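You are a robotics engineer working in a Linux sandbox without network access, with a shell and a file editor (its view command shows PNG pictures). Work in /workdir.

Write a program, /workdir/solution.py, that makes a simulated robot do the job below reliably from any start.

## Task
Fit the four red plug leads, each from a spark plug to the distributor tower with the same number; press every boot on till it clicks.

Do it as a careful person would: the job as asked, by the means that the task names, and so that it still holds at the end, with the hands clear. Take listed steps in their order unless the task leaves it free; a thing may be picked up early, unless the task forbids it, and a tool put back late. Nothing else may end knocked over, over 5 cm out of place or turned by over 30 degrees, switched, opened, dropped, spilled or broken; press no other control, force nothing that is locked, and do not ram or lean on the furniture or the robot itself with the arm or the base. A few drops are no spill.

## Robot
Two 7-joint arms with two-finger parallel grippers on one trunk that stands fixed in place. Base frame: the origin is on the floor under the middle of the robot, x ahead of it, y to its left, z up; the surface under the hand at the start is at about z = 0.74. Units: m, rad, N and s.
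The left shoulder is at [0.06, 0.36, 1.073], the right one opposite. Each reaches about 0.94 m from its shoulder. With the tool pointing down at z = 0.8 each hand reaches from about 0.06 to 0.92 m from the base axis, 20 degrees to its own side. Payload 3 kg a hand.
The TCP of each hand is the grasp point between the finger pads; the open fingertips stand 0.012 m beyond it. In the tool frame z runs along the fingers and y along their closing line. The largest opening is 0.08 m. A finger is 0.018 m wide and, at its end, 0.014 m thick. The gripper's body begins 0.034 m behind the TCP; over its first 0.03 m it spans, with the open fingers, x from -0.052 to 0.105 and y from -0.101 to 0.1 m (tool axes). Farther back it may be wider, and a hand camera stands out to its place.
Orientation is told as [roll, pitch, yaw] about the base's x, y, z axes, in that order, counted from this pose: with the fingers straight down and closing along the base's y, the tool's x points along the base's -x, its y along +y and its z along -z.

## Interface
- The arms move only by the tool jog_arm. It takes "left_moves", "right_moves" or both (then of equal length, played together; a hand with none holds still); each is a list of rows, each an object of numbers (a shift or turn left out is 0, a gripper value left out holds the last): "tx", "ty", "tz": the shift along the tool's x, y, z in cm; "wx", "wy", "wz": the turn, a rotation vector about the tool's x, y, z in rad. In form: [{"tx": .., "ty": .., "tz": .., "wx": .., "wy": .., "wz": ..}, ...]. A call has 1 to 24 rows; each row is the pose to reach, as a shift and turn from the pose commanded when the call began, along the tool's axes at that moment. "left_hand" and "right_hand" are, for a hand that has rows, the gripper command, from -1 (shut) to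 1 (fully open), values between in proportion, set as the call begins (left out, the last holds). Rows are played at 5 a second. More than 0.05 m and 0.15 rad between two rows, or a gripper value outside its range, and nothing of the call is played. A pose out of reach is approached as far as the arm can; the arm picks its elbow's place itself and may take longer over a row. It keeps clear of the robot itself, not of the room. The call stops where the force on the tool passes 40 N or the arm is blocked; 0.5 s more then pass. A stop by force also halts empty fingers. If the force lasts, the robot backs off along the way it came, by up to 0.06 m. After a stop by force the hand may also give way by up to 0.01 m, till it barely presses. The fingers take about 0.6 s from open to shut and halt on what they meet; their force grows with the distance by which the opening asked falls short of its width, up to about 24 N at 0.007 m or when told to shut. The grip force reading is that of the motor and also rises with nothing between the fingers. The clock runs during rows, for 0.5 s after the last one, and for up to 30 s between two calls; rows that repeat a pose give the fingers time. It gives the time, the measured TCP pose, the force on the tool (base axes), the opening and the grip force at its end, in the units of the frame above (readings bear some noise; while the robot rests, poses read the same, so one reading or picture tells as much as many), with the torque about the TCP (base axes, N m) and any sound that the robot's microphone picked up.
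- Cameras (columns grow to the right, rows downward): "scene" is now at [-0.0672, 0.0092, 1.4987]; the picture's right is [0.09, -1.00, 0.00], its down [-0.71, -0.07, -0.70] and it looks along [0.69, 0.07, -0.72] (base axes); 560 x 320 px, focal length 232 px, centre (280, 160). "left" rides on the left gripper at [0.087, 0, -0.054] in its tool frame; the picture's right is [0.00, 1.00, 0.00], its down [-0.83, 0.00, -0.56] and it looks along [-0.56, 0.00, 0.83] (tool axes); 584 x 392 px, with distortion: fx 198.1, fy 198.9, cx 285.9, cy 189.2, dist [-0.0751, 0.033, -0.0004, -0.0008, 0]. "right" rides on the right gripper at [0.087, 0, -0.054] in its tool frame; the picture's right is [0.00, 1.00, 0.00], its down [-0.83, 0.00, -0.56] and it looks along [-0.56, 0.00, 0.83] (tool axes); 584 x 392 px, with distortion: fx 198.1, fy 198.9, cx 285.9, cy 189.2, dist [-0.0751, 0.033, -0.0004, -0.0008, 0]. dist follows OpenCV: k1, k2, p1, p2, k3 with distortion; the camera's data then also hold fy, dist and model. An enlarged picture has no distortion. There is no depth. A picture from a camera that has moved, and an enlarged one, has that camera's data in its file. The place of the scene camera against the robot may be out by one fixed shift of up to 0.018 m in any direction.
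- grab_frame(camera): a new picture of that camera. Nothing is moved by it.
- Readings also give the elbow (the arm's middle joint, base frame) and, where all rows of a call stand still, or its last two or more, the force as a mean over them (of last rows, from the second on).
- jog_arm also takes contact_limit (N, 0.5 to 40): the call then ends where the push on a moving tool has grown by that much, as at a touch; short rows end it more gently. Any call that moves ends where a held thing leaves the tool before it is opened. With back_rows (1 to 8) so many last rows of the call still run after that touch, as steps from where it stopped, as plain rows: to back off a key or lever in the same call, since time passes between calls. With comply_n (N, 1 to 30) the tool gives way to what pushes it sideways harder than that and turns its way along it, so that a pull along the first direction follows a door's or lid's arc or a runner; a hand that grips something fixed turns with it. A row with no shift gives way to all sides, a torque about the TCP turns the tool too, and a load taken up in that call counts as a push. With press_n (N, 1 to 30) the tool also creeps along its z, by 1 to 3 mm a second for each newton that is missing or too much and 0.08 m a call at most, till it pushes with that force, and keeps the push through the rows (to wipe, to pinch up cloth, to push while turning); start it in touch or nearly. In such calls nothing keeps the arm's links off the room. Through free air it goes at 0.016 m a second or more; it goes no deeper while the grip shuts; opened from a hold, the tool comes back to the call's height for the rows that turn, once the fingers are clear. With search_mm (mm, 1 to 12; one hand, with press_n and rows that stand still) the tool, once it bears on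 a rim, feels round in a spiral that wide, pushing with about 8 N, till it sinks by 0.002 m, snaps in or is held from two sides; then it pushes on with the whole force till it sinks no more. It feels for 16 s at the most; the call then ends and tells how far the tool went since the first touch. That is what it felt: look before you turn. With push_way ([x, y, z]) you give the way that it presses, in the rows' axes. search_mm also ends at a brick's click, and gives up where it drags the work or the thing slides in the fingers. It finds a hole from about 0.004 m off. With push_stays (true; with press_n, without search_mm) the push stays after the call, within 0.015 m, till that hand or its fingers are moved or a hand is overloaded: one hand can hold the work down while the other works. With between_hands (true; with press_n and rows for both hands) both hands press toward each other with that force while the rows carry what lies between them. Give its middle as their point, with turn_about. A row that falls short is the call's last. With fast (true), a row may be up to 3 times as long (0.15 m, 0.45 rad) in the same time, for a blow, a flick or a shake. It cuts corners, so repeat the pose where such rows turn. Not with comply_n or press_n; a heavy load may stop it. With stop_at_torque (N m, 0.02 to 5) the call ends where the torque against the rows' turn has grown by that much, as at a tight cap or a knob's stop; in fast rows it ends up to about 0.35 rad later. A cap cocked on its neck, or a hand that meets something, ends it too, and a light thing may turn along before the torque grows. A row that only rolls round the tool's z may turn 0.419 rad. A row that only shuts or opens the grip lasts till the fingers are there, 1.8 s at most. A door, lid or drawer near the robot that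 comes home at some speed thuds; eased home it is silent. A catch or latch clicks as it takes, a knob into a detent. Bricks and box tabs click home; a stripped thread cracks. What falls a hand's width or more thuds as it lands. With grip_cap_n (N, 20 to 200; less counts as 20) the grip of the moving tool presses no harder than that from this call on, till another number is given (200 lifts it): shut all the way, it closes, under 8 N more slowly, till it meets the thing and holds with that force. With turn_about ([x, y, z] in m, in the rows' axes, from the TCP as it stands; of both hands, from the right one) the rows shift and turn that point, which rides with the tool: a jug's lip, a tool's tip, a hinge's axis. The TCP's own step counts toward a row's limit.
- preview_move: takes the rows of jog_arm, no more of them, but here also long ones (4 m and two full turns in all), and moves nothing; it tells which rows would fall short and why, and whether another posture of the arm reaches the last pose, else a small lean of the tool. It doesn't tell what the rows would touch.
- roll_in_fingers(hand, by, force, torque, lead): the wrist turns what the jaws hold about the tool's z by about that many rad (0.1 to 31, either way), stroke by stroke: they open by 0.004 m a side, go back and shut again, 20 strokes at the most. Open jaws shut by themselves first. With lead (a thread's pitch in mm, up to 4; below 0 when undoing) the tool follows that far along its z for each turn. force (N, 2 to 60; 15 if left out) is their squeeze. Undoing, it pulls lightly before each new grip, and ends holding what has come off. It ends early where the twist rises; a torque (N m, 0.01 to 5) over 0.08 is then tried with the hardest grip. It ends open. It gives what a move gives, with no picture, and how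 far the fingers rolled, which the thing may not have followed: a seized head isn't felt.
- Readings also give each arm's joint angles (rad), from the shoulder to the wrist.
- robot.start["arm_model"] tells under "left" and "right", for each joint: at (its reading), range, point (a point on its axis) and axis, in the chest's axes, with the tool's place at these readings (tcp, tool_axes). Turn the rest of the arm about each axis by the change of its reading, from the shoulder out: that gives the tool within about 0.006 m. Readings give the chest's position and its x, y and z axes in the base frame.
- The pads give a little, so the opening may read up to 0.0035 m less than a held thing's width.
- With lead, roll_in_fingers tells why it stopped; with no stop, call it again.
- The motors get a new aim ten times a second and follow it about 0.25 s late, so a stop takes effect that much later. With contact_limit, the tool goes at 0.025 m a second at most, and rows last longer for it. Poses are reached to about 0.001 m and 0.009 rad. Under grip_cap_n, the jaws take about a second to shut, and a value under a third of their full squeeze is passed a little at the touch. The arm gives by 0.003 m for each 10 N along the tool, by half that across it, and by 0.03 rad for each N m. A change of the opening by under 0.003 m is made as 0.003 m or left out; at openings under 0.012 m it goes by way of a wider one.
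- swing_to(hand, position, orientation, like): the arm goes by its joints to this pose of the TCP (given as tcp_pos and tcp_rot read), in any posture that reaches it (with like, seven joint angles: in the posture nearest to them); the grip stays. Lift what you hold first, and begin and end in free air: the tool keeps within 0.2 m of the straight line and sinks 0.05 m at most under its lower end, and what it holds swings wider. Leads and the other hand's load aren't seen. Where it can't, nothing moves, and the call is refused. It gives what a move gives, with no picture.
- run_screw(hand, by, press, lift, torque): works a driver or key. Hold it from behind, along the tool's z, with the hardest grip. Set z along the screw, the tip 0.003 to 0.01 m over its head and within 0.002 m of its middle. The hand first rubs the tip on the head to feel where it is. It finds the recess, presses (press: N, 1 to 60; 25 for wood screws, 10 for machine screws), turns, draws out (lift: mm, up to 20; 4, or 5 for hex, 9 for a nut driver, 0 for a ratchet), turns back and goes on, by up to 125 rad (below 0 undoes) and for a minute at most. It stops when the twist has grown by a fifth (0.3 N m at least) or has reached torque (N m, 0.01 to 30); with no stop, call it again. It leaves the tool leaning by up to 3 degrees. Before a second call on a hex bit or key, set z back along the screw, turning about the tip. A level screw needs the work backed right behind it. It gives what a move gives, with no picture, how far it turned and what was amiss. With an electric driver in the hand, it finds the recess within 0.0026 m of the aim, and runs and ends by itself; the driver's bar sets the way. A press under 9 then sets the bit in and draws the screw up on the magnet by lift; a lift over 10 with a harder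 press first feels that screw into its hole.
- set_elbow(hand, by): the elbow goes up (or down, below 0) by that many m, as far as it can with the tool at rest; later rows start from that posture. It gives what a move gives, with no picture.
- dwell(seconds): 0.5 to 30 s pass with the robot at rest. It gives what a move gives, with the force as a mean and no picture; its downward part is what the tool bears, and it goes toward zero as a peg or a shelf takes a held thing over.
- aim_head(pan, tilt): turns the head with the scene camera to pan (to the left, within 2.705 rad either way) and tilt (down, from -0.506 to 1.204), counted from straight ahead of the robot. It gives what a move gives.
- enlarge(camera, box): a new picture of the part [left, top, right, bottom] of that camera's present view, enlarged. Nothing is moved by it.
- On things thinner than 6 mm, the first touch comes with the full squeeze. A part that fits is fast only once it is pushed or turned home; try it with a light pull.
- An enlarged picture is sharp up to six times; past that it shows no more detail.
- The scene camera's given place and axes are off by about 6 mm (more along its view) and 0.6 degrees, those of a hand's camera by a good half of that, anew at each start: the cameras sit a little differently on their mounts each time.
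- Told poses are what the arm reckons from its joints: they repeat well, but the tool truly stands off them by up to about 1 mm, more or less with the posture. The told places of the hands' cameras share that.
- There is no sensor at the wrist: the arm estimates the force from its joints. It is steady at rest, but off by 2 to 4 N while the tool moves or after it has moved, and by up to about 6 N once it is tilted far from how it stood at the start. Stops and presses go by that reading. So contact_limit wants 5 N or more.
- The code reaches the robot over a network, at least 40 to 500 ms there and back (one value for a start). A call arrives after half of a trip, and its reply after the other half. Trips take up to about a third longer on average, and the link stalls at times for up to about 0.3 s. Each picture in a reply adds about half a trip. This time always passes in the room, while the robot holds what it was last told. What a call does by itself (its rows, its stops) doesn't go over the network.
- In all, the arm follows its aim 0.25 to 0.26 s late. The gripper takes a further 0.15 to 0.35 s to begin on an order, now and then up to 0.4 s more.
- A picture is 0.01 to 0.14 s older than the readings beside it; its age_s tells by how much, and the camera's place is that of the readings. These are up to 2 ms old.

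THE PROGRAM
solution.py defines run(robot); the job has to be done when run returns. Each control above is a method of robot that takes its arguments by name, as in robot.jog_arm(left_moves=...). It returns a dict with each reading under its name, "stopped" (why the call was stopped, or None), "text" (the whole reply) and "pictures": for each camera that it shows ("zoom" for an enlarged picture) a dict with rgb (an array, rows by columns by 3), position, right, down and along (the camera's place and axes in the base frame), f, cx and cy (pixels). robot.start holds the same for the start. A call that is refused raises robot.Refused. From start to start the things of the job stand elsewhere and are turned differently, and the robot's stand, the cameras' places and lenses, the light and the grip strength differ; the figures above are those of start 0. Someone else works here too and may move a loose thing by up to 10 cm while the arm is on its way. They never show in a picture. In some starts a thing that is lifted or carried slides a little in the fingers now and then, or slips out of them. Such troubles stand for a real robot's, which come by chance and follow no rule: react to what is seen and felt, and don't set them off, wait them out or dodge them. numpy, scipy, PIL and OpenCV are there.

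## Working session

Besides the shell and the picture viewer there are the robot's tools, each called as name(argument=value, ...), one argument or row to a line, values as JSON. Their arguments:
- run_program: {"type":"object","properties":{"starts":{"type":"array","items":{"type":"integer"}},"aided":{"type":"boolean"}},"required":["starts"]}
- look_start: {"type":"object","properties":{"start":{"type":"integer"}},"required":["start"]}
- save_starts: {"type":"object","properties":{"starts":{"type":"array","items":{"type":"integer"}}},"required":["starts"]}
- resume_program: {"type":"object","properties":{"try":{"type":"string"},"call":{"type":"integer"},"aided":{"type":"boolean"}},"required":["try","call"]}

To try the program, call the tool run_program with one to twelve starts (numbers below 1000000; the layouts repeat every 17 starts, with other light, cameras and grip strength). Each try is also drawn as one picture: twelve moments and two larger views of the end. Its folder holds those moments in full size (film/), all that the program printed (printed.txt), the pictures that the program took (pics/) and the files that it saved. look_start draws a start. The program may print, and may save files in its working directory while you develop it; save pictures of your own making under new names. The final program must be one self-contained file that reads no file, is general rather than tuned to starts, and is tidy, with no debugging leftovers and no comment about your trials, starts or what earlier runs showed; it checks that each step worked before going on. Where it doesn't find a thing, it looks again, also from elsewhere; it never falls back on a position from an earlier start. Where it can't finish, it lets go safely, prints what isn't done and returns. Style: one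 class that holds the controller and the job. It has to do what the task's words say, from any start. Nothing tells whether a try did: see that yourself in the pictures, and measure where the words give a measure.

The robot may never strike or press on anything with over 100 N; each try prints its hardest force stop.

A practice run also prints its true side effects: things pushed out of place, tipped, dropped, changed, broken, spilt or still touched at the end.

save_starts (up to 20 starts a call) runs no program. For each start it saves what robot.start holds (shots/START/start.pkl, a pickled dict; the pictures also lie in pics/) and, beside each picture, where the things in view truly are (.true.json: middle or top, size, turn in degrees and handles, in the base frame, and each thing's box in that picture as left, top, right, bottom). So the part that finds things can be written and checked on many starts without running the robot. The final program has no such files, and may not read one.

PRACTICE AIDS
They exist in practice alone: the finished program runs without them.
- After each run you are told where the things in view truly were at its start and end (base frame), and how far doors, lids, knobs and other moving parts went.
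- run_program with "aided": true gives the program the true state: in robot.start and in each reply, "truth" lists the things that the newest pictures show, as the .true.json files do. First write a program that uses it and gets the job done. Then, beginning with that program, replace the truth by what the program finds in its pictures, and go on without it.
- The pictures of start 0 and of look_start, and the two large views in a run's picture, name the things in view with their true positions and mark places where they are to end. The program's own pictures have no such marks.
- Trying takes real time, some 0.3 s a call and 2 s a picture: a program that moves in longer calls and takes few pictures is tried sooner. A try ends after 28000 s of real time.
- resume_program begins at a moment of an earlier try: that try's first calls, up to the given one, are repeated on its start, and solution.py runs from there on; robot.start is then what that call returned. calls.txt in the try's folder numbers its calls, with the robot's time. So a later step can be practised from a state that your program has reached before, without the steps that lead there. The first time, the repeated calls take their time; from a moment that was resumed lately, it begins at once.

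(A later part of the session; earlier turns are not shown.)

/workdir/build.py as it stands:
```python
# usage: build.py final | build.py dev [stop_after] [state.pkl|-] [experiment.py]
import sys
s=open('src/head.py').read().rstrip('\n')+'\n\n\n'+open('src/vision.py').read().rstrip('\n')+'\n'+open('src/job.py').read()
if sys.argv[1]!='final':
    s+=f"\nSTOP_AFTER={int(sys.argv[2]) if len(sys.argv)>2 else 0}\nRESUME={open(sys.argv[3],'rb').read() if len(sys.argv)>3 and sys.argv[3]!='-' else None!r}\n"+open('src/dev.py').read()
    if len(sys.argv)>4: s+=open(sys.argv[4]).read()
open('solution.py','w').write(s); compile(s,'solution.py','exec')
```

```bash
cd /workdir && sed -n 320,610p src/job.py; cat src/dev.py; cat sm.sh
```

```text
        raise RuntimeError("the fingers did not get the boot")

    def take_boot(self):
        """Takes one boot of a loose lead from the bench."""
        choice = self.choose_grasp(*self.search_bench())
        if choice is None:
            raise RuntimeError("no loose lead is to be seen within reach")
        hand, boot, aim = choice.hand, choice.boot, laid_flat(choice.boot, choice.skew)
        pose = holding_pose(plain_hold(choice.lean), aim.mouth, aim.out, UP)
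        outside = 0.06 * self.toward(90 * HANDS[hand]) + 0.13 * UP
        self.travel({hand: [shifted(pose, outside), shifted(pose, 0.05 * UP)]}, openings={hand: 0.06})
        seen = refine_resting([self.look(hand, boot.mouth - GRIP_STATION * boot.out, 0.1)], boot, 0.0007, 6, 0.004)
        if seen.share < 0.6:
            self.missed.append(boot.mouth)
            raise RuntimeError("the boot is no longer where it was seen")
        self.grasp(hand, laid_flat(seen, choice.skew), choice.lean, choice.opening, UP)

    def hanging_pose(self, hand, mouth, dip):
        """The tool's pose at which the held boot's mouth is here and dips toward the hand's own side."""
        return holding_pose(self.holds[hand], mouth, slanted(self.heading + 90 * HANDS[hand], dip), UP)

    def choose_landing(self, side, boots, cords):
        """A free spot in front of the engine, across from the hand on this side, to stand a boot on."""
        outward, engine = self.toward(90 * side), self.obstacles()
        loose = np.vstack([np.empty((0, 4))] + [boot_balls(boot) for boot in boots])

        def worth(spot):
            x, y, _ = self.offset_of(spot)
            track = np.linspace(spot - 0.045 * outward, spot + 0.025 * outward, 6)[:, None, :2]
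            return (np.linalg.norm(loose[:, :2] - track, axis=-1).min(initial=0.06)
                    + np.linalg.norm(cords[:, :2] - track, axis=-1).min(initial=0.025)
                    + 2 * min(0.04, clearance(catching_pose(spot, outward), 0.06, engine))
                    - 5 * max(0, np.linalg.norm(spot[:2] - SHOULDER * [1, side]) - LANDING_REACH)
                    - 0.02 * sum(np.linalg.norm(spot - place) < 0.03 for place in self.missed)
                    - 0.1 * abs(x + 0.14) - 0.05 * abs(y + 0.18 * side))

        return max((self.at([x, -y * side, -CAP_HEIGHT]) for x in np.arange(-0.19, -0.095, 0.01)
                    for y in np.arange(0.02, 0.21, 0.02)), key=worth)

    def stand_free_boot(self, holder):
        """Draws the held lead clear and stands its free boot on a spot; returns that and the other boots."""
        side, start = HANDS[holder], self.pose(holder)
        self.park(OTHER[holder])
        stops = [max(self.offset_of(start[0])[0], -0.14), 0.32 * side, 0.27], [-0.14, 0.26 * side, 0.28]
        way = [self.hanging_pose(holder, self.at(stop), LANDING[0][2]) for stop in stops]
        self.travel({holder: [shifted(start, 0.05 * UP)] + way}, pace=0.03)
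        outward = self.toward(90 * side)
        lying, cords = self.survey_bench()
        spot = self.choose_landing(side, lying, cords)
        self.missed.append(spot)
        way = [self.hanging_pose(holder, spot + beside * outward + above * UP, dip) for beside, above, dip in LANDING]
        self.travel({holder: way[:1]}, pace=0.025)
        self.now = self.robot.dwell(seconds=4)  # for the lead to stop swinging
        self.travel({holder: way[1:]}, pace=0.03)
        return spot, lying

    def take_far_boot(self, holder):
        """Takes the free boot of the held lead with the other hand."""
        hand, outward = OTHER[holder], self.toward(90 * HANDS[holder])
        spot, lying = self.stand_free_boot(holder)
        scene = self.look("scene", spot + 0.02 * UP, 0.2)
        boot = self.find_slanted([scene], spot, outward, lying)
        self.travel({hand: [shifted(catching_pose(boot.mouth, outward), 0.06 * UP)]}, openings={hand: 0.06})
        boot = self.find_slanted([self.look(hand, boot.mouth + 0.015 * UP, 0.09), scene], boot.mouth, outward, lying)
        pose = holding_pose(plain_hold(LEAN), boot.mouth, boot.out, UP)
        self.grasp(hand, boot, LEAN, 0.042, -pose[1][:, 2])

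    def find_slanted(self, pics, spot, outward, lying):
        """The boot near the spot that stands on its rim, on the bench or a cord, with room for a hand."""
        def near(places):
            return np.linalg.norm(places - spot, axis=1) < 0.13 / len(pics)

        def can_be_taken(boot):
            pose = holding_pose(plain_hold(LEAN), boot.mouth, boot.out, UP)
            return (boot.share > 0.7 and 18 < dip_of(boot.out) < 68 and across(boot.out, UP) @ outward < -0.7
                    and all(np.linalg.norm(boot.mouth - other.mouth) > 0.015 for other in lying)
                    and clearance(pose, 0.06, self.obstacles()) > 0.015)

        floors = (BENCH, BENCH + 2 * CORD_RADIUS)[:len(pics)]       # it takes two views to tell the height
        boots = [refine_resting(pics, guess, 0.0015, 12, 0.004)
                 for floor in floors for pic in pics for guess in spot_boots(pic, [25, 40, 55, 70], near, floor)]
        best = max(filter(can_be_taken, boots), key=lambda boot: boot.share, default=None)
        if best is None:
            raise RuntimeError("the free boot of the lead does not stand as it should")
        return best

    def lay_down(self, hand):
        """Lays this hand's boot on the bench in front of the engine; the other hand keeps its own."""
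        if len(self.holds) == 1:
            self.stand_free_boot(hand)
        paths = {}
        for holder, hold in self.holds.items():
            y, height, dip = (0.2, 0.03, min(20, lean_of(hold))) if holder == hand else (0.17, 0.05, LEAN)
            goal = self.hanging_pose(holder, self.at([-0.15, y * HANDS[holder], height - CAP_HEIGHT]), dip)
            over = [(np.r_[place[:2], CAP_TOP + 0.11], axes) for place, axes in (self.pose(holder), goal)]
            paths[holder] = over + [goal]
        self.travel(paths, pace=0.025)
        self.let_go(hand)

    # ------------------------------------------------------------ fitting a lead

    def measure_hold(self, hand):
        """Sees how the boot now sits in the fingers, and tells whether it can be pressed on like that."""
        (place, axes), hold = self.pose(hand), self.holds[hand]
        pic = self.look(hand, place + axes @ (hold.mouth - 0.012 * hold.out), 0.065)
        pic.origin, pic.axes = (pic.origin - place) @ axes, axes.T @ pic.axes
        fits = [refine_held(pic, hold, slide) for slide in (0, 0.005, -0.005, 0.01, -0.01)]
        self.holds[hand] = max(fits, key=lambda fit: fit.share)
        self.holds[hand].share *= self.has_boot(hand)
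        return fit_to_press(self.holds[hand])

    def seat_pose(self, hold, post, azimuth, height=-SEAT_DEPTH):
        """The tool's pose at which the boot's mouth is this high over the post's tip."""
        return holding_pose(hold, self.at(POSTS[post]) + height * UP, -UP, self.toward(azimuth))

    def waiting_pose(self, hand, post, azimuth):
        pose = self.seat_pose(self.holds[hand], post, azimuth, 0.04)
        return shifted(pose, 0.06 * self.toward(azimuth))

    def choose_azimuth(self, hand, post):
        """The side from which this hand has the most room at the post, of those that its arm can reach."""
        engine = self.obstacles(without=post)

        def room(hold, azimuth):
            pose = self.seat_pose(hold, post, azimuth)
            return min(clearance(shifted(pose, lift * UP), RELEASE, engine) for lift in (0, 0.03))

        def worth(azimuth):
            return (min(room(plain_hold(LEAN), azimuth), 0.007) + min(room(self.holds[hand], azimuth), 0.004)
                    - 0.00008 * abs(abs(azimuth) - 100))

        azimuths = sorted((HANDS[hand] * azimuth for azimuth in range(80, 211, 5)), key=worth, reverse=True)
        if abs(azimuths[0]) > 150:              # a low elbow keeps the wrist off its stops as the hand comes round
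            self.now = self.robot.set_elbow(hand=hand, by=min(-0.01, 1.09 - self.now[hand + "_elbow"][2]))
        for azimuth in azimuths[:8]:
            way = [self.waiting_pose(hand, post, azimuth), self.seat_pose(self.holds[hand], post, azimuth)]
            if self.can_reach({hand: way}):
                return azimuth
        self.holds[hand].share = 0
        raise RuntimeError("a post is out of reach")

    def press_on(self, hand, post, azimuth):
        """Sets the boot over the post and presses it down till it clicks."""
        engine = self.obstacles(without=post)
        self.travel({hand: [self.seat_pose(self.holds[hand], post, azimuth, 0.015)]}, pace=0.02)
        for sideways, backward in ((0, 0), (0, 0.002), (0, -0.002), (0.002, 0), (-0.002, 0)):
            if not self.measure_hold(hand):
                return False
            hold, aside = self.holds[hand], sideways * self.toward(azimuth + 90) + backward * self.toward(azimuth)
            over, entered, seat = (shifted(self.seat_pose(hold, post, azimuth, height), aside)
                                   for height in (0.004, -0.009, -SEAT_DEPTH))
            if clearance(seat, 2 * BOOT_RADIUS, engine) < 0.002:
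                seat = shifted(self.seat_pose(righted(hold), post, azimuth), aside)
            self.travel({hand: [over]}, pace=0.008)
            self.move({hand: [entered]}, pace=0.004, contact_limit=12)
            if self.pose(hand)[0][2] < entered[0][2] + 0.0035 and self.push_home(hand, entered, seat):
                self.seated[post] = hand, self.pose(hand)
                return True
            self.move({hand: [shifted(self.pose(hand), 0.025 * UP)]}, pace=0.008)
        return False

    def push_home(self, hand, entered, seat):
        """Pushes an entered boot down and eases off; tells whether it clicked without the hand being stopped."""
        place, axes = self.pose(hand)
        goal = np.r_[(place + seat[0] - entered[0])[:2], seat[0][2] - 0.004], seat[1] @ entered[1].T @ axes
        for _ in range(5):
            self.move({hand: [goal]}, pace=0.003)
            clicked, stopped, force = self.heard("snap"), self.now["stopped"], self.now[hand + "_contact_force"][2]
            if clicked or stopped or force > 30:
                break
            goal = shifted(self.pose(hand), -0.002 * UP)
        self.move({hand: [shifted(self.pose(hand), force / ARM_STIFFNESS * UP)]})
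        return clicked and not stopped

    def fit_lead(self, plug, tower):
        """With a boot in each hand: presses one onto the plug and then the other onto the tower."""
        first = "left" if POSTS[plug, 1] > 0 else "right"
        upright = {hand: holding_pose(self.holds[hand], self.at([-0.15, 0.11 * side, 0.09]), -UP,
                                      self.toward(100 * side)) for hand, side in HANDS.items()}
        self.travel({hand: [shifted(self.pose(hand), 0.04 * UP), upright[hand]] for hand in HANDS}, pace=0.03)
        if not all(map(self.measure_hold, HANDS)):
            raise RuntimeError("a boot sits badly in the fingers")
        tasks = {hand: (post, self.choose_azimuth(hand, post)) for hand, post in ((first, plug), (OTHER[first], tower))}
        self.travel({hand: [self.waiting_pose(hand, *task)] for hand, task in tasks.items()}, pace=0.03)
        for hand, (post, azimuth) in tasks.items():
            if not self.press_on(hand, post, azimuth):
                self.holds[hand].share = 0
                self.travel({hand: [self.waiting_pose(hand, post, azimuth)]}, pace=0.02)
                raise RuntimeError("a boot did not go on")
            self.let_go(hand)
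            self.travel({hand: [shifted(self.pose(hand), 0.07 * self.toward(azimuth) + 0.02 * UP)]})
            self.park(hand)
        self.missed = []

    def pull_off(self, post):
        """Takes a fitted boot off again, so that its lead can be taken up anew."""
        hand, pose = self.seated[post]
        back = -pose[1][:, 2]
        self.park(*HANDS)
        self.travel({hand: [shifted(pose, 0.12 * back), shifted(pose, 0.03 * back)]}, openings={hand: 0.032})
        self.move({hand: [pose]}, pace=0.008, contact_limit=12)
        self.set_fingers(hand, 0)
        self.move({hand: [shifted(pose, 0.04 * UP)]}, pace=0.008)
        if not (self.popped or self.has_boot(hand)):
            self.let_go(hand)
            raise RuntimeError("a boot did not come off")
        del self.seated[post]
        self.holds[hand], self.popped = plain_hold(LEAN), False
        self.travel({hand: [shifted(pose, 0.04 * UP + 0.06 * back)]})

    def find_bare_posts(self):
        """Strikes off the fitted posts that show their own colour, white or red, instead of a black boot."""
        self.park(*HANDS)
        pic = self.look("scene", self.at([0.05, 0, 0]), 0.16)
        shank = np.mgrid[0:1, -0.003:0.003:5j, -0.015:-0.003:7j].reshape(3, -1).T
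        shades = {}
        for post in self.seated:
            red, green, _ = np.percentile(sample(pic.smooth, project(pic, self.at(POSTS[post] + shank))), 10, axis=0)
            shades[post] = green if post < len(PLUGS) else red
        for post, shade in shades.items():
            if shade > 2.1 * min(shades.values()):
                del self.seated[post]
        self.popped = False

    # ------------------------------------------------------------ the whole

    def unfitted(self):
        """The numbers of the leads that are still to be fitted, in the order of work."""
        if not self.pairs:
            return [1, 2, 3, 4]
        return [number for number, ends in self.pairs.items() if not all(post in self.seated for post in ends)]

    def advance(self):
        """Does the next thing that the first unfinished lead needs."""
        for hand in list(filter(self.has_lost_boot, self.holds)):
            self.let_go(hand)
        ends = self.pairs[self.unfitted()[0]]
        fitted = [post for post in ends if post in self.seated]
        askew = [hand for hand, hold in self.holds.items() if not fit_to_press(hold)]
        if fitted:
            self.pull_off(fitted[0])
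        elif not self.holds:
            self.take_boot()
        elif len(self.holds) == 1 and self.setbacks < MOST_LANDINGS:
            self.take_far_boot(*self.holds)
        elif len(self.holds) == 1:
            self.lay_down(*self.holds)
        elif askew:
            self.lay_down(askew[0])
        else:
            self.fit_lead(*ends)

    def work(self):
        for _ in range(MOST_STEPS):
            step = self.advance if self.pairs else self.learn_engine
            self.setbacks = 0 if self.attempt(step) else self.setbacks + 1
            if self.popped and self.seated and not self.holds:
                self.attempt(self.find_bare_posts)
            if self.setbacks == MOST_SETBACKS or not self.unfitted():
                return

    def clear_hands(self):
        """Lays down what the hands still hold, unless it hangs on a post, and parks them."""
        for hand in list(self.holds):
            if len(self.seated) % 2 or not self.attempt(self.lay_down, hand):
                self.let_go(hand)
        self.park(*HANDS)

    def attempt(self, step, *arguments):
        """Does a step, and tells whether it went through."""
        try:
            step(*arguments)
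            return True
        except (RuntimeError, self.robot.Refused) as trouble:
            print(f"Setback: {trouble}.")
            return False

    def run(self):
        self.work()
        self.attempt(self.clear_hands)
        left = sorted(self.unfitted())
        print(f"Not fitted: leads {left}." if left else "All four leads are fitted.")


def run(robot):
    LeadFitter(robot).run()


# ================= dev only
import pickle, time, os, traceback
np.set_printoptions(precision=4,suppress=True,linewidth=220)
class Proxy:
    def __init__(s,r): s.r=r; s.start=r.start; s.Refused=r.Refused; s.n=0; s.f=open('log.txt','w')
    def log(s,*a): print(*a,file=s.f,flush=True)
    def __getattr__(s,name):
        def call(**kw):
            s.n+=1
            try: L=getattr(s.r,name)(**kw)
            except s.Refused as e:
                s.log(s.n,name,'REFUSED',e); raise
            if 'truth' in L and name=='enlarge': pickle.dump(L['truth'],open(f'truth{s.n:03d}.pkl','wb'))
            if 'clock' in L and 'left_tcp_pos' in L:
                extra=[l for l in L['text'].split('\n') if not l.startswith(('left_','right_','chest','head pan','clock')) and 'joints allow' not in l]
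                for h in HANDS:
                    if h+'_moves' in kw or kw.get('hand')==h:
                        s.log(s.n,h[0].upper(),L['clock'],len(kw.get(h+'_moves',[])),L[h+'_tcp_pos'],L[h+'_tcp_rot'],'F',L[h+'_contact_force'],'w',L[h+'_gripper_width'],'q',[round(v,1) for v in L[h+'_joint angles']],L['stopped'] or '',extra or '')
            else: s.log(s.n,name,L['text'] if name=='preview_move' else kw)
            return L
        return call
def brief(v):
    if isinstance(v,Item): return '{'+' '.join(f'{k}={brief(x)}' for k,x in vars(v).items() if k not in('pic','rgb','smooth','spine','pixels'))+'}'
    if isinstance(v,(list,tuple)): return '['+' '.join(map(brief,v))+']'
    if isinstance(v,np.ndarray): return str(v) if v.size<8 else f'<{len(v)}>'
    if isinstance(v,(float,np.floating)): return f'{v:.4f}'
    return str(v)
def traced(name,after=None):
    fn=getattr(LeadFitter,name)
    def w(self,*a,**k):
        t=time.process_time()
        try: r=fn(self,*a,**k)
        except Exception as e:
            self.robot.log('  !!',name,repr(e)); raise
        self.robot.log('  ##',name,brief([x for x in a if isinstance(x,(str,int))]),'->',brief(r)[:900],after(self,*a) if after else '',f'cpu {time.process_time()-t:.1f}')
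        return r
    setattr(LeadFitter,name,w)
for n in 'find_engine sight_engine survey choose_grasp choose_landing find_slanted choose_azimuth push_home take_boot take_far_boot pull_off lay_down find_bare_posts fit_lead'.split(): traced(n)
traced('calibrate',lambda s,*a:f'{s.centre} {s.heading:.2f} {s.errors}')
traced('read_numbers',lambda s,*a:s.pairs)
traced('measure_hold',lambda s,h:brief(s.holds.get(h))+f' lean {lean_of(s.holds[h]):.1f}')
def depth(s,hand,post,az):
    p,a=s.pose(hand); return f'depth {1000*((p+a@s.holds[hand].mouth)[2]-s.at(POSTS[post])[2]+SEAT_DEPTH):.1f}'
traced('press_on',depth)
_adv=LeadFitter.advance
def adv(self):
    pickle.dump({k:v for k,v in vars(self).items() if k not in('robot','now','mounts')}|{'mounts':{c:Item(**{**vars(m),'rgb':np.zeros(m.rgb.shape,np.uint8)[:,:,:0],'smooth':0}) for c,m in self.mounts.items()}},open(f'state{self.robot.n:03d}.pkl','wb'))
    self.robot.log('== advance',list(self.seated),list(self.holds),'at call',self.robot.n)
    if STOP_AFTER and self.robot.n>STOP_AFTER: raise KeyboardInterrupt
    return _adv(self)
LeadFitter.advance=adv
def run(robot):
    p=Proxy(robot)
    try:
        if RESUME:
            job=LeadFitter.__new__(LeadFitter); vars(job).update(pickle.loads(RESUME)); job.robot=p; job.now=robot.start; job.popped=False; job.setbacks=0
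            LeadFitter.learn_engine=lambda s:None
            job.joint_ranges={h:np.array([[-2.86234, 2.86234], [-1.72788, 1.72788], [-2.86234, 2.86234], [0.10472, 3.03687], [-2.86234, 2.86234], [-0.57596, 3.12414], [-3.64774, 2.07694]]) for h in HANDS}
            job.run()
        else: LeadFitter(p).run()
    except KeyboardInterrupt: pass
    except Exception as e: print('CRASH',repr(e)); p.log(traceback.format_exc())
#!/bin/bash
# summary of setbacks per run
for d in runs/$1*; do echo "$d: $(grep -c '== advance' $d/log.txt) steps, presses $(grep -c '## push_home' $d/log.txt), laydowns $(grep -c '## lay_down' $d/log.txt), pops $(grep -c 'heard:.*pop' $d/log.txt), thuds $(grep -c 'heard:.*thud' $d/log.txt), minlean $(grep -o 'lean [0-9.-]* cpu' $d/log.txt | awk '{print $2}' | sort -n | head -1)"; grep -E '!! (take_boot|take_far_boot|fit_lead|pull_off|lay_down)' $d/log.txt | cut -c1-130; done
```

```bash
cd /workdir && rm -rf src_036 && cp -r src src_036 && python3 build.py dev
```

```text
(no output)
```

run_program(
  starts=[150,151,152,153,154,155,156,157,158,159,160,161],
)

```text
start 150: the program ran to its end; ended at 376 s after 219 calls; force stops 0; side effects: none; picture: runs/037_start150/film.png
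truly, at the start (base frame, m): plug lead middle [0.462, -0.027, 0.745]; lead boot middle [0.461, 0.16, 0.749], turned 1.0 degrees; lead boot middle [0.464, -0.214, 0.749], turned 180.0 degrees; plug lead middle [0.508, -0.023, 0.745]; lead boot middle [0.499, 0.164, 0.749], turned 3.0 degrees; lead boot middle [0.516, -0.21, 0.749], turned -178.0 degrees; plug lead middle [0.553, -0.054, 0.745]; lead boot middle [0.549, 0.133, 0.749], turned 2.0 degrees; lead boot middle [0.557, -0.241, 0.749], turned -180.0 degrees; plug lead middle [0.606, -0.024, 0.745]; lead boot middle [0.654, 0.155, 0.749], turned -21.0 degrees; lead boot middle [0.593, -0.21, 0.749], turned -177.0 degrees; red tape gun middle [0.602, 0.324, 0.769], turned 10.0 degrees; caliper pad middle [0.567, -0.595, 0.78], turned -90.0 degrees; sold label middle [0.808, 0.26, 0.815], turned -90.0 degrees; caliper pad middle [0.615, -0.595, 0.78], turned -90.0 degrees
truly, at the end (base frame, m): plug lead middle [0.722, -0.082, 0.959]; lead boot middle [0.684, -0.047, 0.863], turned -80.0 degrees; lead boot middle [0.763, -0.108, 0.856], turned -98.0 degrees; plug lead middle [0.702, -0.062, 0.957]; lead boot middle [0.763, -0.032, 0.856], turned -84.0 degrees; lead boot middle [0.638, -0.093, 0.863], turned -111.0 degrees; plug lead middle [0.727, -0.135, 0.958]; lead boot middle [0.684, -0.093, 0.864], turned 11.0 degrees; lead boot middle [0.763, -0.184, 0.856], turned -108.0 degrees; plug lead middle [0.706, -0.004, 0.954]; lead boot middle [0.763, 0.044, 0.856], turned -67.0 degrees; lead boot middle [0.638, -0.047, 0.864], turned 149.0 degrees; red tape gun middle [0.602, 0.324, 0.769], turned 10.0 degrees; sold label middle [0.808, 0.26, 0.815], turned -90.0 degrees; caliper pad middle [0.615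, -0.595, 0.78], turned -90.0 degrees; caliper pad middle [0.567, -0.595, 0.78], turned -90.0 degrees
truly, parts that move: shipping carton right wall turns from 90 (shut) to 0 (open) degrees: 2 at the start, 2 to 2 on the way, 2 at the end; shipping carton right bottom flap turns from 90 (shut) to 0 (open) degrees: -0 at the start, -0 to -0 on the way, -0 at the end; shipping carton right top flap turns from 90 (shut) to 0 (open) degrees: -0 at the start, -0 to -0 on the way, -0 at the end
All four leads are fitted.

start 151: the program ran to its end; ended at 303 s after 192 calls; force stops 0; side effects: none; picture: runs/037_start151/film.png
truly, at the start (base frame, m): plug lead middle [0.459, -0.005, 0.745]; lead boot middle [0.433, 0.18, 0.749], turned 8.0 degrees; lead boot middle [0.484, -0.191, 0.749], turned -173.0 degrees; plug lead middle [0.528, 0.101, 0.745]; lead boot middle [0.528, 0.288, 0.749], turned 2.0 degrees; lead boot middle [0.508, -0.084, 0.749], turned 170.0 degrees; plug lead middle [0.533, 0.124, 0.752]; lead boot middle [0.549, 0.31, 0.749], turned -12.0 degrees; lead boot middle [0.544, -0.062, 0.75], turned -171.0 degrees; plug lead middle [0.566, 0.054, 0.747]; lead boot middle [0.662, 0.212, 0.75], turned -47.0 degrees; lead boot middle [0.522, -0.124, 0.751], turned -172.0 degrees; red tape gun middle [0.602, 0.424, 0.769], turned 10.0 degrees; sold label middle [0.808, 0.36, 0.815], turned -90.0 degrees; label feeder middle [0.834, 0.36, 0.777], turned -90.0 degrees
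truly, at the end (base frame, m): plug lead middle [0.724, 0.021, 0.959]; lead boot middle [0.684, 0.053, 0.863], turned -74.0 degrees; lead boot middle [0.763, -0.008, 0.856], turned -108.0 degrees; plug lead middle [0.701, 0.043, 0.957]; lead boot middle [0.763, 0.069, 0.856], turned -88.0 degrees; lead boot middle [0.638, 0.007, 0.863], turned -103.0 degrees; plug lead middle [0.697, 0.103, 0.955]; lead boot middle [0.763, 0.144, 0.856], turned 107.0 degrees; lead boot middle [0.638, 0.053, 0.864], turned -29.0 degrees; plug lead middle [0.722, -0.043, 0.957]; lead boot middle [0.683, 0.007, 0.863], turned 165.0 degrees; lead boot middle [0.763, -0.084, 0.857], turned 109.0 degrees; red tape gun middle [0.602, 0.424, 0.769], turned 10.0 degrees; sold label middle [0.808, 0.36, 0.815], turned -90.0 degrees; caliper pad middle [0.615, -0.495, 0.78], turned -90.0 degrees; caliper pad middle [0.567, -0.495, 0.78], turned -90.0 degrees
truly, parts that move: shipping carton right wall turns from 90 (shut) to 0 (open) degrees: 2 at the start, 2 to 2 on the way, 2 at the end
All four leads are fitted.

start 152: the program ran to its end; ended at 437 s after 218 calls; force stops 0; side effects: none; picture: runs/037_start152/film.png
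truly, at the start (base frame, m): plug lead middle [0.491, -0.034, 0.745]; lead boot middle [0.495, 0.153, 0.749], turned -1.0 degrees; lead boot middle [0.486, -0.221, 0.749], turned 178.0 degrees; plug lead middle [0.544, -0.059, 0.745]; lead boot middle [0.559, 0.127, 0.749], turned -4.0 degrees; lead boot middle [0.529, -0.246, 0.749], turned 175.0 degrees; plug lead middle [0.59, 0.007, 0.745]; lead boot middle [0.573, 0.194, 0.749], turned 6.0 degrees; lead boot middle [0.606, -0.179, 0.749], turned -176.0 degrees; plug lead middle [0.641, -0.025, 0.745]; lead boot middle [0.633, 0.162, 0.749], turned 3.0 degrees; lead boot middle [0.649, -0.212, 0.749], turned -178.0 degrees; sold label middle [0.858, 0.31, 0.815], turned -90.0 degrees; red tape gun middle [0.652, 0.374, 0.769], turned 10.0 degrees; label feeder middle [0.884, 0.31, 0.777], turned -90.0 degrees
truly, at the end (base frame, m): plug lead middle [0.774, -0.03, 0.959]; lead boot middle [0.734, 0.004, 0.864], turned -73.0 degrees; lead boot middle [0.813, -0.058, 0.856], turned -112.0 degrees; plug lead middle [0.776, -0.084, 0.957]; lead boot middle [0.734, -0.043, 0.863], turned 21.0 degrees; lead boot middle [0.813, -0.134, 0.856], turned -109.0 degrees; plug lead middle [0.751, -0.011, 0.957]; lead boot middle [0.813, 0.018, 0.857], turned -95.0 degrees; lead boot middle [0.688, -0.043, 0.863], turned -87.0 degrees; plug lead middle [0.757, 0.046, 0.954]; lead boot middle [0.813, 0.094, 0.856], turned -75.0 degrees; lead boot middle [0.688, 0.003, 0.863], turned 161.0 degrees; red tape gun middle [0.652, 0.374, 0.769], turned 10.0 degrees; sold label middle [0.858, 0.31, 0.815], turned -90.0 degrees; caliper pad middle [0.665, -0.545, 0.78], turned -90.0 degrees; caliper pad middle [0.617, -0.545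, 0.78], turned -90.0 degrees
truly, parts that move: shipping carton right wall turns from 90 (shut) to 0 (open) degrees: 2 at the start, 2 to 2 on the way, 2 at the end; shipping carton right bottom flap turns from 90 (shut) to 0 (open) degrees: -0 at the start, -0 to -0 on the way, -0 at the end; shipping carton right top flap turns from 90 (shut) to 0 (open) degrees: -0 at the start, -0 to -0 on the way, -0 at the end
Setback: the free boot of the lead does not stand as it should.
Setback: the free boot of the lead does not stand as it should.
Setback: the free boot of the lead does not stand as it should.
Setback: the free boot of the lead does not stand as it should.
All four leads are fitted.

start 153: the program ran to its end; ended at 365 s after 219 calls; force stops 0; side effects: none; picture: runs/037_start153/film.png
truly, at the start (base frame, m): plug lead middle [0.461, 0.014, 0.745]; lead boot middle [0.436, 0.199, 0.749], turned 8.0 degrees; lead boot middle [0.486, -0.172, 0.749], turned -173.0 degrees; plug lead middle [0.619, 0.106, 0.745]; lead boot middle [0.62, 0.293, 0.749], turned 2.0 degrees; lead boot middle [0.619, -0.081, 0.749], turned 179.0 degrees; plug lead middle [0.547, 0.013, 0.745]; lead boot middle [0.549, 0.2, 0.749], turned 0.0 degrees; lead boot middle [0.544, -0.174, 0.749], turned 178.0 degrees; plug lead middle [0.637, 0.014, 0.749]; lead boot middle [0.633, 0.201, 0.75], turned -169.0 degrees; lead boot middle [0.642, -0.174, 0.749], turned 1.0 degrees; pad shim middle [0.665, -0.495, 0.786], turned -90.0 degrees; caliper pad middle [0.615, -0.495, 0.78], turned -90.0 degrees; caliper pad middle [0.567, -0.495, 0.78], turned -90.0 degrees; pad shim middle [0.707, -0.495, 0.786], turned -90.0 degrees
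truly, at the end (base frame, m): plug lead middle [0.723, 0.019, 0.959]; lead boot middle [0.684, 0.053, 0.863], turned -83.0 degrees; lead boot middle [0.763, -0.008, 0.856], turned -96.0 degrees; plug lead middle [0.703, 0.04, 0.957]; lead boot middle [0.763, 0.069, 0.857], turned -86.0 degrees; lead boot middle [0.638, 0.007, 0.863], turned -102.0 degrees; plug lead middle [0.726, -0.034, 0.957]; lead boot middle [0.684, 0.007, 0.863], turned 9.0 degrees; lead boot middle [0.763, -0.084, 0.856], turned -98.0 degrees; plug lead middle [0.706, 0.096, 0.954]; lead boot middle [0.763, 0.144, 0.856], turned -59.0 degrees; lead boot middle [0.638, 0.053, 0.863], turned 148.0 degrees; red tape gun middle [0.602, 0.424, 0.769], turned 10.0 degrees; sold label middle [0.808, 0.36, 0.815], turned -90.0 degrees; caliper pad middle [0.615, -0.495, 0.78], turned -90.0 degrees; caliper pad middle [0.567, -0.495, 0.78], turned -90.0 degrees
truly, parts that move: shipping carton right wall turns from 90 (shut) to 0 (open) degrees: 2 at the start, 2 to 2 on the way, 2 at the end
Setback: the free boot of the lead does not stand as it should.
All four leads are fitted.

start 154: the program ran to its end; ended at 349 s after 223 calls; force stops 0; side effects: none; picture: runs/037_start154/film.png
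truly, at the start (base frame, m): plug lead middle [0.501, -0.019, 0.745]; lead boot middle [0.52, 0.167, 0.749], turned -5.0 degrees; lead boot middle [0.482, -0.205, 0.749], turned 173.0 degrees; plug lead middle [0.614, 0.057, 0.745]; lead boot middle [0.643, 0.241, 0.749], turned -5.0 degrees; lead boot middle [0.582, -0.127, 0.749], turned 171.0 degrees; plug lead middle [0.603, -0.039, 0.748]; lead boot middle [0.573, 0.144, 0.749], turned 12.0 degrees; lead boot middle [0.602, -0.226, 0.749], turned 177.0 degrees; plug lead middle [0.667, 0.037, 0.745]; lead boot middle [0.726, 0.215, 0.749], turned -22.0 degrees; lead boot middle [0.627, -0.145, 0.749], turned 170.0 degrees; red tape gun middle [0.652, 0.374, 0.769], turned 10.0 degrees; sold label middle [0.858, 0.31, 0.815], turned -90.0 degrees; caliper pad middle [0.617, -0.545, 0.78], turned -90.0 degrees; caliper pad middle [0.665, -0.545, 0.78], turned -90.0 degrees
truly, at the end (base frame, m): plug lead middle [0.773, -0.033, 0.958]; lead boot middle [0.734, 0.003, 0.863], turned -74.0 degrees; lead boot middle [0.813, -0.058, 0.856], turned -104.0 degrees; plug lead middle [0.755, -0.014, 0.958]; lead boot middle [0.813, 0.018, 0.857], turned -85.0 degrees; lead boot middle [0.688, -0.043, 0.863], turned -122.0 degrees; plug lead middle [0.776, -0.083, 0.957]; lead boot middle [0.734, -0.043, 0.863], turned 65.0 degrees; lead boot middle [0.813, -0.134, 0.856], turned -149.0 degrees; plug lead middle [0.757, 0.047, 0.954]; lead boot middle [0.813, 0.095, 0.857], turned -59.0 degrees; lead boot middle [0.688, 0.003, 0.863], turned 148.0 degrees; red tape gun middle [0.652, 0.374, 0.769], turned 10.0 degrees; sold label middle [0.858, 0.31, 0.815], turned -90.0 degrees; caliper pad middle [0.665,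 -0.545, 0.78], turned -90.0 degrees; caliper pad middle [0.617, -0.545, 0.78], turned -90.0 degrees
truly, parts that move: shipping carton right wall turns from 90 (shut) to 0 (open) degrees: 2 at the start, 2 to 2 on the way, 2 at the end
Setback: the free boot of the lead does not stand as it should.
Setback: the free boot of the lead does not stand as it should.
All four leads are fitted.

start 155: the program ran to its end; ended at 444 s after 240 calls; force stops 0; side effects: none; picture: runs/037_start155/film.png
truly, at the start (base frame, m): plug lead middle [0.509, 0.017, 0.745]; lead boot middle [0.533, 0.202, 0.749], turned -7.0 degrees; lead boot middle [0.485, -0.169, 0.749], turned 172.0 degrees; plug lead middle [0.56, -0.052, 0.745]; lead boot middle [0.569, 0.135, 0.749], turned -2.0 degrees; lead boot middle [0.551, -0.239, 0.749], turned 176.0 degrees; plug lead middle [0.611, -0.024, 0.745]; lead boot middle [0.611, 0.163, 0.749], turned 0.0 degrees; lead boot middle [0.611, -0.211, 0.749], turned 179.0 degrees; plug lead middle [0.696, 0.024, 0.749]; lead boot middle [0.711, 0.21, 0.75], turned 176.0 degrees; lead boot middle [0.702, -0.163, 0.749], turned 3.0 degrees; red tape gun middle [0.652, 0.374, 0.769], turned 10.0 degrees; sold label middle [0.858, 0.31, 0.815], turned -90.0 degrees
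truly, at the end (base frame, m): plug lead middle [0.773, -0.029, 0.959]; lead boot middle [0.734, 0.004, 0.863], turned -96.0 degrees; lead boot middle [0.813, -0.058, 0.856], turned -106.0 degrees; plug lead middle [0.775, -0.085, 0.958]; lead boot middle [0.734, -0.043, 0.863], turned 3.0 degrees; lead boot middle [0.813, -0.134, 0.856], turned -96.0 degrees; plug lead middle [0.752, -0.008, 0.957]; lead boot middle [0.813, 0.019, 0.856], turned -88.0 degrees; lead boot middle [0.688, -0.043, 0.863], turned -100.0 degrees; plug lead middle [0.745, 0.053, 0.955]; lead boot middle [0.813, 0.095, 0.856], turned 168.0 degrees; lead boot middle [0.687, 0.003, 0.864], turned -74.0 degrees; red tape gun middle [0.652, 0.374, 0.769], turned 10.0 degrees; sold label middle [0.858, 0.31, 0.815], turned -90.0 degrees; caliper pad middle [0.665, -0.545, 0.78], turned -90.0 degrees; caliper pad middle [0.617, -0.545, 0.78], turned -90.0 degrees
truly, parts that move: shipping carton right wall turns from 90 (shut) to 0 (open) degrees: 2 at the start, 2 to 2 on the way, 2 at the end; shipping carton right bottom flap turns from 90 (shut) to 0 (open) degrees: -0 at the start, -0 to -0 on the way, -0 at the end
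Setback: the free boot of the lead does not stand as it should.
Setback: the free boot of the lead does not stand as it should.
Setback: the free boot of the lead does not stand as it should.
Setback: the free boot of the lead does not stand as it should.
All four leads are fitted.

start 156: the program ran to its end; ended at 346 s after 216 calls; force stops 0; side effects: none; picture: runs/037_start156/film.png
truly, at the start (base frame, m): plug lead middle [0.459, -0.035, 0.745]; lead boot middle [0.435, 0.15, 0.749], turned 8.0 degrees; lead boot middle [0.482, -0.221, 0.749], turned -174.0 degrees; plug lead middle [0.515, -0.057, 0.745]; lead boot middle [0.508, 0.13, 0.749], turned 2.0 degrees; lead boot middle [0.521, -0.244, 0.749], turned -179.0 degrees; plug lead middle [0.561, -0.074, 0.745]; lead boot middle [0.561, 0.113, 0.749], turned 0.0 degrees; lead boot middle [0.561, -0.261, 0.749], turned 179.0 degrees; plug lead middle [0.616, -0.047, 0.745]; lead boot middle [0.619, 0.14, 0.749], turned -1.0 degrees; lead boot middle [0.612, -0.234, 0.749], turned 178.0 degrees; sold label middle [0.808, 0.26, 0.815], turned -90.0 degrees; red tape gun middle [0.602, 0.324, 0.769], turned 10.0 degrees; label feeder middle [0.834, 0.26, 0.777], turned -90.0 degrees
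truly, at the end (base frame, m): plug lead middle [0.723, -0.081, 0.959]; lead boot middle [0.684, -0.047, 0.863], turned -79.0 degrees; lead boot middle [0.763, -0.108, 0.856], turned -110.0 degrees; plug lead middle [0.727, -0.134, 0.958]; lead boot middle [0.684, -0.093, 0.864], turned 8.0 degrees; lead boot middle [0.763, -0.184, 0.857], turned -103.0 degrees; plug lead middle [0.701, -0.059, 0.957]; lead boot middle [0.763, -0.032, 0.856], turned -80.0 degrees; lead boot middle [0.638, -0.093, 0.863], turned -108.0 degrees; plug lead middle [0.703, -0.002, 0.955]; lead boot middle [0.763, 0.044, 0.856], turned -102.0 degrees; lead boot middle [0.638, -0.047, 0.863], turned -171.0 degrees; red tape gun middle [0.602, 0.324, 0.769], turned 10.0 degrees; sold label middle [0.808, 0.26, 0.815], turned -90.0 degrees; caliper pad middle [0.615, -0.595, 0.78], turned -90.0 degrees; caliper pad middle [0.567, -0.595, 0.78], turned -90.0 degrees
truly, parts that move: shipping carton right wall turns from 90 (shut) to 0 (open) degrees: 2 at the start, 2 to 2 on the way, 2 at the end; shipping carton right bottom flap turns from 90 (shut) to 0 (open) degrees: -0 at the start, -0 to -0 on the way, -0 at the end; shipping carton right top flap turns from 90 (shut) to 0 (open) degrees: -0 at the start, -0 to -0 on the way, -0 at the end
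Setback: the free boot of the lead does not stand as it should.
All four leads are fitted.

start 157: the program ran to its end; ended at 371 s after 221 calls; force stops 0; side effects: none; picture: runs/037_start157/film.png
truly, at the start (base frame, m): plug lead middle [0.516, -0.112, 0.745]; lead boot middle [0.524, 0.075, 0.749], turned -2.0 degrees; lead boot middle [0.507, -0.299, 0.749], turned 177.0 degrees; plug lead middle [0.587, -0.05, 0.745]; lead boot middle [0.598, 0.137, 0.749], turned -3.0 degrees; lead boot middle [0.575, -0.237, 0.749], turned 176.0 degrees; plug lead middle [0.695, -0.067, 0.749]; lead boot middle [0.705, 0.119, 0.75], turned 178.0 degrees; lead boot middle [0.698, -0.254, 0.749], turned 1.0 degrees; plug lead middle [0.647, -0.129, 0.745]; lead boot middle [0.657, 0.058, 0.749], turned -3.0 degrees; lead boot middle [0.636, -0.316, 0.749], turned 176.0 degrees; red tape gun middle [0.652, 0.274, 0.769], turned 10.0 degrees
truly, at the end (base frame, m): plug lead middle [0.774, -0.131, 0.959]; lead boot middle [0.734, -0.096, 0.863], turned -70.0 degrees; lead boot middle [0.813, -0.158, 0.856], turned -120.0 degrees; plug lead middle [0.777, -0.184, 0.958]; lead boot middle [0.734, -0.143, 0.863], turned 13.0 degrees; lead boot middle [0.813, -0.234, 0.857], turned -105.0 degrees; plug lead middle [0.746, -0.047, 0.955]; lead boot middle [0.813, -0.005, 0.856], turned 167.0 degrees; lead boot middle [0.688, -0.097, 0.863], turned -80.0 degrees; plug lead middle [0.754, -0.109, 0.957]; lead boot middle [0.813, -0.081, 0.856], turned -69.0 degrees; lead boot middle [0.688, -0.143, 0.863], turned -117.0 degrees; red tape gun middle [0.652, 0.274, 0.769], turned 10.0 degrees; sold label middle [0.858, 0.21, 0.815], turned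 -90.0 degrees; caliper pad middle [0.665, -0.645, 0.78], turned -90.0 degrees; caliper pad middle [0.617, -0.645, 0.78], turned -90.0 degrees
truly, parts that move: shipping carton right wall turns from 90 (shut) to 0 (open) degrees: 2 at the start, 2 to 2 on the way, 2 at the end
Setback: the free boot of the lead does not stand as it should.
Setback: the free boot of the lead does not stand as it should.
All four leads are fitted.

start 158: the program ran to its end; ended at 522 s after 269 calls; force stops 0; side effects: none; picture: runs/037_start158/film.png
truly, at the start (base frame, m): plug lead middle [0.533, -0.005, 0.745]; lead boot middle [0.534, 0.182, 0.749], turned 0.0 degrees; lead boot middle [0.531, -0.192, 0.749], turned 179.0 degrees; plug lead middle [0.574, -0.012, 0.745]; lead boot middle [0.574, 0.175, 0.749], turned 0.0 degrees; lead boot middle [0.574, -0.199, 0.749], turned 179.0 degrees; plug lead middle [0.611, -0.024, 0.745]; lead boot middle [0.611, 0.163, 0.749], turned 0.0 degrees; lead boot middle [0.611, -0.211, 0.749], turned 179.0 degrees; plug lead middle [0.662, 0.015, 0.745]; lead boot middle [0.69, 0.2, 0.749], turned -12.0 degrees; lead boot middle [0.65, -0.172, 0.749], turned 178.0 degrees; caliper pad middle [0.617, -0.545, 0.78], turned -90.0 degrees; caliper pad middle [0.665, -0.545, 0.78], turned -90.0 degrees; pad shim middle [0.715, -0.545, 0.786], turned -90.0 degrees; red tape gun middle [0.652, 0.374, 0.769], turned 10.0 degrees
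truly, at the end (base frame, m): plug lead middle [0.757, 0.048, 0.955]; lead boot middle [0.813, 0.095, 0.856], turned -78.0 degrees; lead boot middle [0.688, 0.003, 0.863], turned 172.0 degrees; plug lead middle [0.752, -0.01, 0.957]; lead boot middle [0.813, 0.019, 0.856], turned -81.0 degrees; lead boot middle [0.688, -0.043, 0.863], turned -110.0 degrees; plug lead middle [0.777, -0.084, 0.957]; lead boot middle [0.734, -0.043, 0.863], turned 20.0 degrees; lead boot middle [0.813, -0.134, 0.857], turned -108.0 degrees; plug lead middle [0.775, -0.031, 0.959]; lead boot middle [0.734, 0.003, 0.863], turned -68.0 degrees; lead boot middle [0.813, -0.058, 0.856], turned -119.0 degrees; red tape gun middle [0.652, 0.374, 0.769], turned 10.0 degrees; sold label middle [0.858, 0.31, 0.815], turned -90.0 degrees; caliper pad middle [0.665, -0.545, 0.78], turned -90.0 degrees; caliper pad middle [0.617, -0.545, 0.78], turned -90.0 degrees
truly, parts that move: shipping carton right wall turns from 90 (shut) to 0 (open) degrees: 2 at the start, 2 to 2 on the way, 2 at the end; shipping carton right bottom flap turns from 90 (shut) to 0 (open) degrees: -0 at the start, -0 to -0 on the way, -0 at the end; shipping carton right top flap turns from 90 (shut) to 0 (open) degrees: -0 at the start, -0 to -0 on the way, -0 at the end
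Setback: the free boot of the lead does not stand as it should.
Setback: the free boot of the lead does not stand as it should.
Setback: the free boot of the lead does not stand as it should.
Setback: the free boot of the lead does not stand as it should.
Setback: the free boot of the lead does not stand as it should.
Setback: the fingers did not get the boot.
Setback: the free boot of the lead does not stand as it should.
All four leads are fitted.

start 159: the program ran to its end; ended at 335 s after 209 calls; force stops 0; side effects: none; picture: runs/037_start159/film.png
truly, at the start (base frame, m): plug lead middle [0.449, 0.073, 0.745]; lead boot middle [0.434, 0.259, 0.749], turned 5.0 degrees; lead boot middle [0.463, -0.114, 0.749], turned -176.0 degrees; plug lead middle [0.577, 0.143, 0.745]; lead boot middle [0.516, 0.32, 0.749], turned 19.0 degrees; lead boot middle [0.638, -0.034, 0.749], turned -163.0 degrees; plug lead middle [0.557, 0.066, 0.745]; lead boot middle [0.56, 0.253, 0.75], turned -30.0 degrees; lead boot middle [0.558, -0.121, 0.749], turned -180.0 degrees; plug lead middle [0.671, 0.153, 0.75]; lead boot middle [0.645, 0.338, 0.75], turned 6.0 degrees; lead boot middle [0.67, -0.033, 0.75], turned 179.0 degrees; red tape gun middle [0.602, 0.474, 0.769], turned 10.0 degrees; caliper pad middle [0.567, -0.445, 0.78], turned -90.0 degrees; caliper pad middle [0.615, -0.445, 0.78], turned -90.0 degrees; sold label middle [0.808, 0.41, 0.815], turned -90.0 degrees
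truly, at the end (base frame, m): plug lead middle [0.723, 0.069, 0.959]; lead boot middle [0.684, 0.103, 0.863], turned -73.0 degrees; lead boot middle [0.763, 0.042, 0.856], turned -107.0 degrees; plug lead middle [0.703, 0.089, 0.957]; lead boot middle [0.763, 0.118, 0.856], turned -89.0 degrees; lead boot middle [0.638, 0.057, 0.863], turned -105.0 degrees; plug lead middle [0.726, 0.015, 0.958]; lead boot middle [0.684, 0.057, 0.863], turned 20.0 degrees; lead boot middle [0.763, -0.034, 0.856], turned -105.0 degrees; plug lead middle [0.701, 0.15, 0.955]; lead boot middle [0.763, 0.194, 0.856], turned 77.0 degrees; lead boot middle [0.639, 0.103, 0.864], turned 18.0 degrees; red tape gun middle [0.602, 0.474, 0.769], turned 10.0 degrees; sold label middle [0.808, 0.41, 0.815], turned -90.0 degrees; caliper pad middle [0.615, -0.445, 0.78], turned -90.0 degrees; caliper pad middle [0.567, -0.445, 0.78], turned -90.0 degrees
truly, parts that move: shipping carton right wall turns from 90 (shut) to 0 (open) degrees: 2 at the start, 2 to 2 on the way, 2 at the end
All four leads are fitted.

start 160: the program ran to its end; ended at 326 s after 196 calls; force stops 0; side effects: none; picture: runs/037_start160/film.png
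truly, at the start (base frame, m): plug lead middle [0.462, -0.001, 0.745]; lead boot middle [0.439, 0.184, 0.749], turned 7.0 degrees; lead boot middle [0.484, -0.187, 0.749], turned -174.0 degrees; plug lead middle [0.509, 0.067, 0.745]; lead boot middle [0.513, 0.254, 0.749], turned -1.0 degrees; lead boot middle [0.505, -0.12, 0.749], turned 178.0 degrees; plug lead middle [0.602, 0.024, 0.745]; lead boot middle [0.557, 0.205, 0.749], turned 11.0 degrees; lead boot middle [0.661, -0.153, 0.749], turned -161.0 degrees; plug lead middle [0.614, 0.078, 0.748]; lead boot middle [0.617, 0.265, 0.749], turned 0.0 degrees; lead boot middle [0.589, -0.107, 0.749], turned 171.0 degrees; red tape gun middle [0.602, 0.424, 0.769], turned 10.0 degrees; sold label middle [0.808, 0.36, 0.815], turned -90.0 degrees; label feeder middle [0.834, 0.36, 0.777], turned -90.0 degrees
truly, at the end (base frame, m): plug lead middle [0.724, 0.019, 0.959]; lead boot middle [0.684, 0.053, 0.863], turned -84.0 degrees; lead boot middle [0.763, -0.008, 0.856], turned -93.0 degrees; plug lead middle [0.726, -0.034, 0.958]; lead boot middle [0.684, 0.007, 0.863], turned 13.0 degrees; lead boot middle [0.763, -0.084, 0.857], turned -103.0 degrees; plug lead middle [0.703, 0.04, 0.957]; lead boot middle [0.763, 0.068, 0.856], turned -72.0 degrees; lead boot middle [0.638, 0.007, 0.863], turned -126.0 degrees; plug lead middle [0.706, 0.097, 0.954]; lead boot middle [0.763, 0.144, 0.856], turned -70.0 degrees; lead boot middle [0.638, 0.053, 0.863], turned 149.0 degrees; red tape gun middle [0.602, 0.424, 0.769], turned 10.0 degrees; sold label middle [0.808, 0.36, 0.815], turned -90.0 degrees; caliper pad middle [0.615, -0.495, 0.78], turned -90.0 degrees; caliper pad middle [0.567, -0.495,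 0.78], turned -90.0 degrees
truly, parts that move: shipping carton right wall turns from 90 (shut) to 0 (open) degrees: 2 at the start, 2 to 2 on the way, 2 at the end; shipping carton right bottom flap turns from 90 (shut) to 0 (open) degrees: -0 at the start, -0 to -0 on the way, -0 at the end; shipping carton right top flap turns from 90 (shut) to 0 (open) degrees: -0 at the start, -0 to -0 on the way, -0 at the end
Setback: the free boot of the lead does not stand as it should.
All four leads are fitted.

start 161: the program ran to its end; ended at 393 s after 212 calls; force stops 0; side effects: none; picture: runs/037_start161/film.png
truly, at the start (base frame, m): plug lead middle [0.498, 0.039, 0.745]; lead boot middle [0.5, 0.226, 0.749], turned 0.0 degrees; lead boot middle [0.496, -0.149, 0.749], turned 179.0 degrees; plug lead middle [0.553, 0.012, 0.745]; lead boot middle [0.54, 0.199, 0.749], turned 4.0 degrees; lead boot middle [0.565, -0.175, 0.749], turned -177.0 degrees; plug lead middle [0.602, -0.058, 0.745]; lead boot middle [0.606, 0.129, 0.749], turned -1.0 degrees; lead boot middle [0.597, -0.245, 0.749], turned 178.0 degrees; plug lead middle [0.695, -0.015, 0.751]; lead boot middle [0.723, 0.17, 0.749], turned 171.0 degrees; lead boot middle [0.69, -0.202, 0.75], turned -1.0 degrees; red tape gun middle [0.652, 0.374, 0.769], turned 10.0 degrees; sold label middle [0.858, 0.31, 0.815], turned -90.0 degrees
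truly, at the end (base frame, m): plug lead middle [0.775, -0.029, 0.959]; lead boot middle [0.734, 0.004, 0.864], turned -87.0 degrees; lead boot middle [0.813, -0.058, 0.856], turned -98.0 degrees; plug lead middle [0.776, -0.085, 0.957]; lead boot middle [0.734, -0.043, 0.863], turned 10.0 degrees; lead boot middle [0.813, -0.134, 0.856], turned -106.0 degrees; plug lead middle [0.752, -0.008, 0.957]; lead boot middle [0.813, 0.019, 0.856], turned -88.0 degrees; lead boot middle [0.688, -0.043, 0.863], turned -101.0 degrees; plug lead middle [0.748, 0.052, 0.956]; lead boot middle [0.813, 0.095, 0.856], turned 162.0 degrees; lead boot middle [0.688, 0.003, 0.864], turned -78.0 degrees; red tape gun middle [0.652, 0.374, 0.769], turned 10.0 degrees; sold label middle [0.858, 0.31, 0.815], turned -90.0 degrees; caliper pad middle [0.665, -0.545, 0.78], turned -90.0 degrees; caliper pad middle [0.617, -0.545, 0.78], turned -90.0 degrees
truly, parts that move: shipping carton right wall turns from 90 (shut) to 0 (open) degrees: 2 at the start, 2 to 2 on the way, 2 at the end; shipping carton right top flap turns from 90 (shut) to 0 (open) degrees: -0 at the start, -0 to -0 on the way, -0 at the end
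All four leads are fitted.
```

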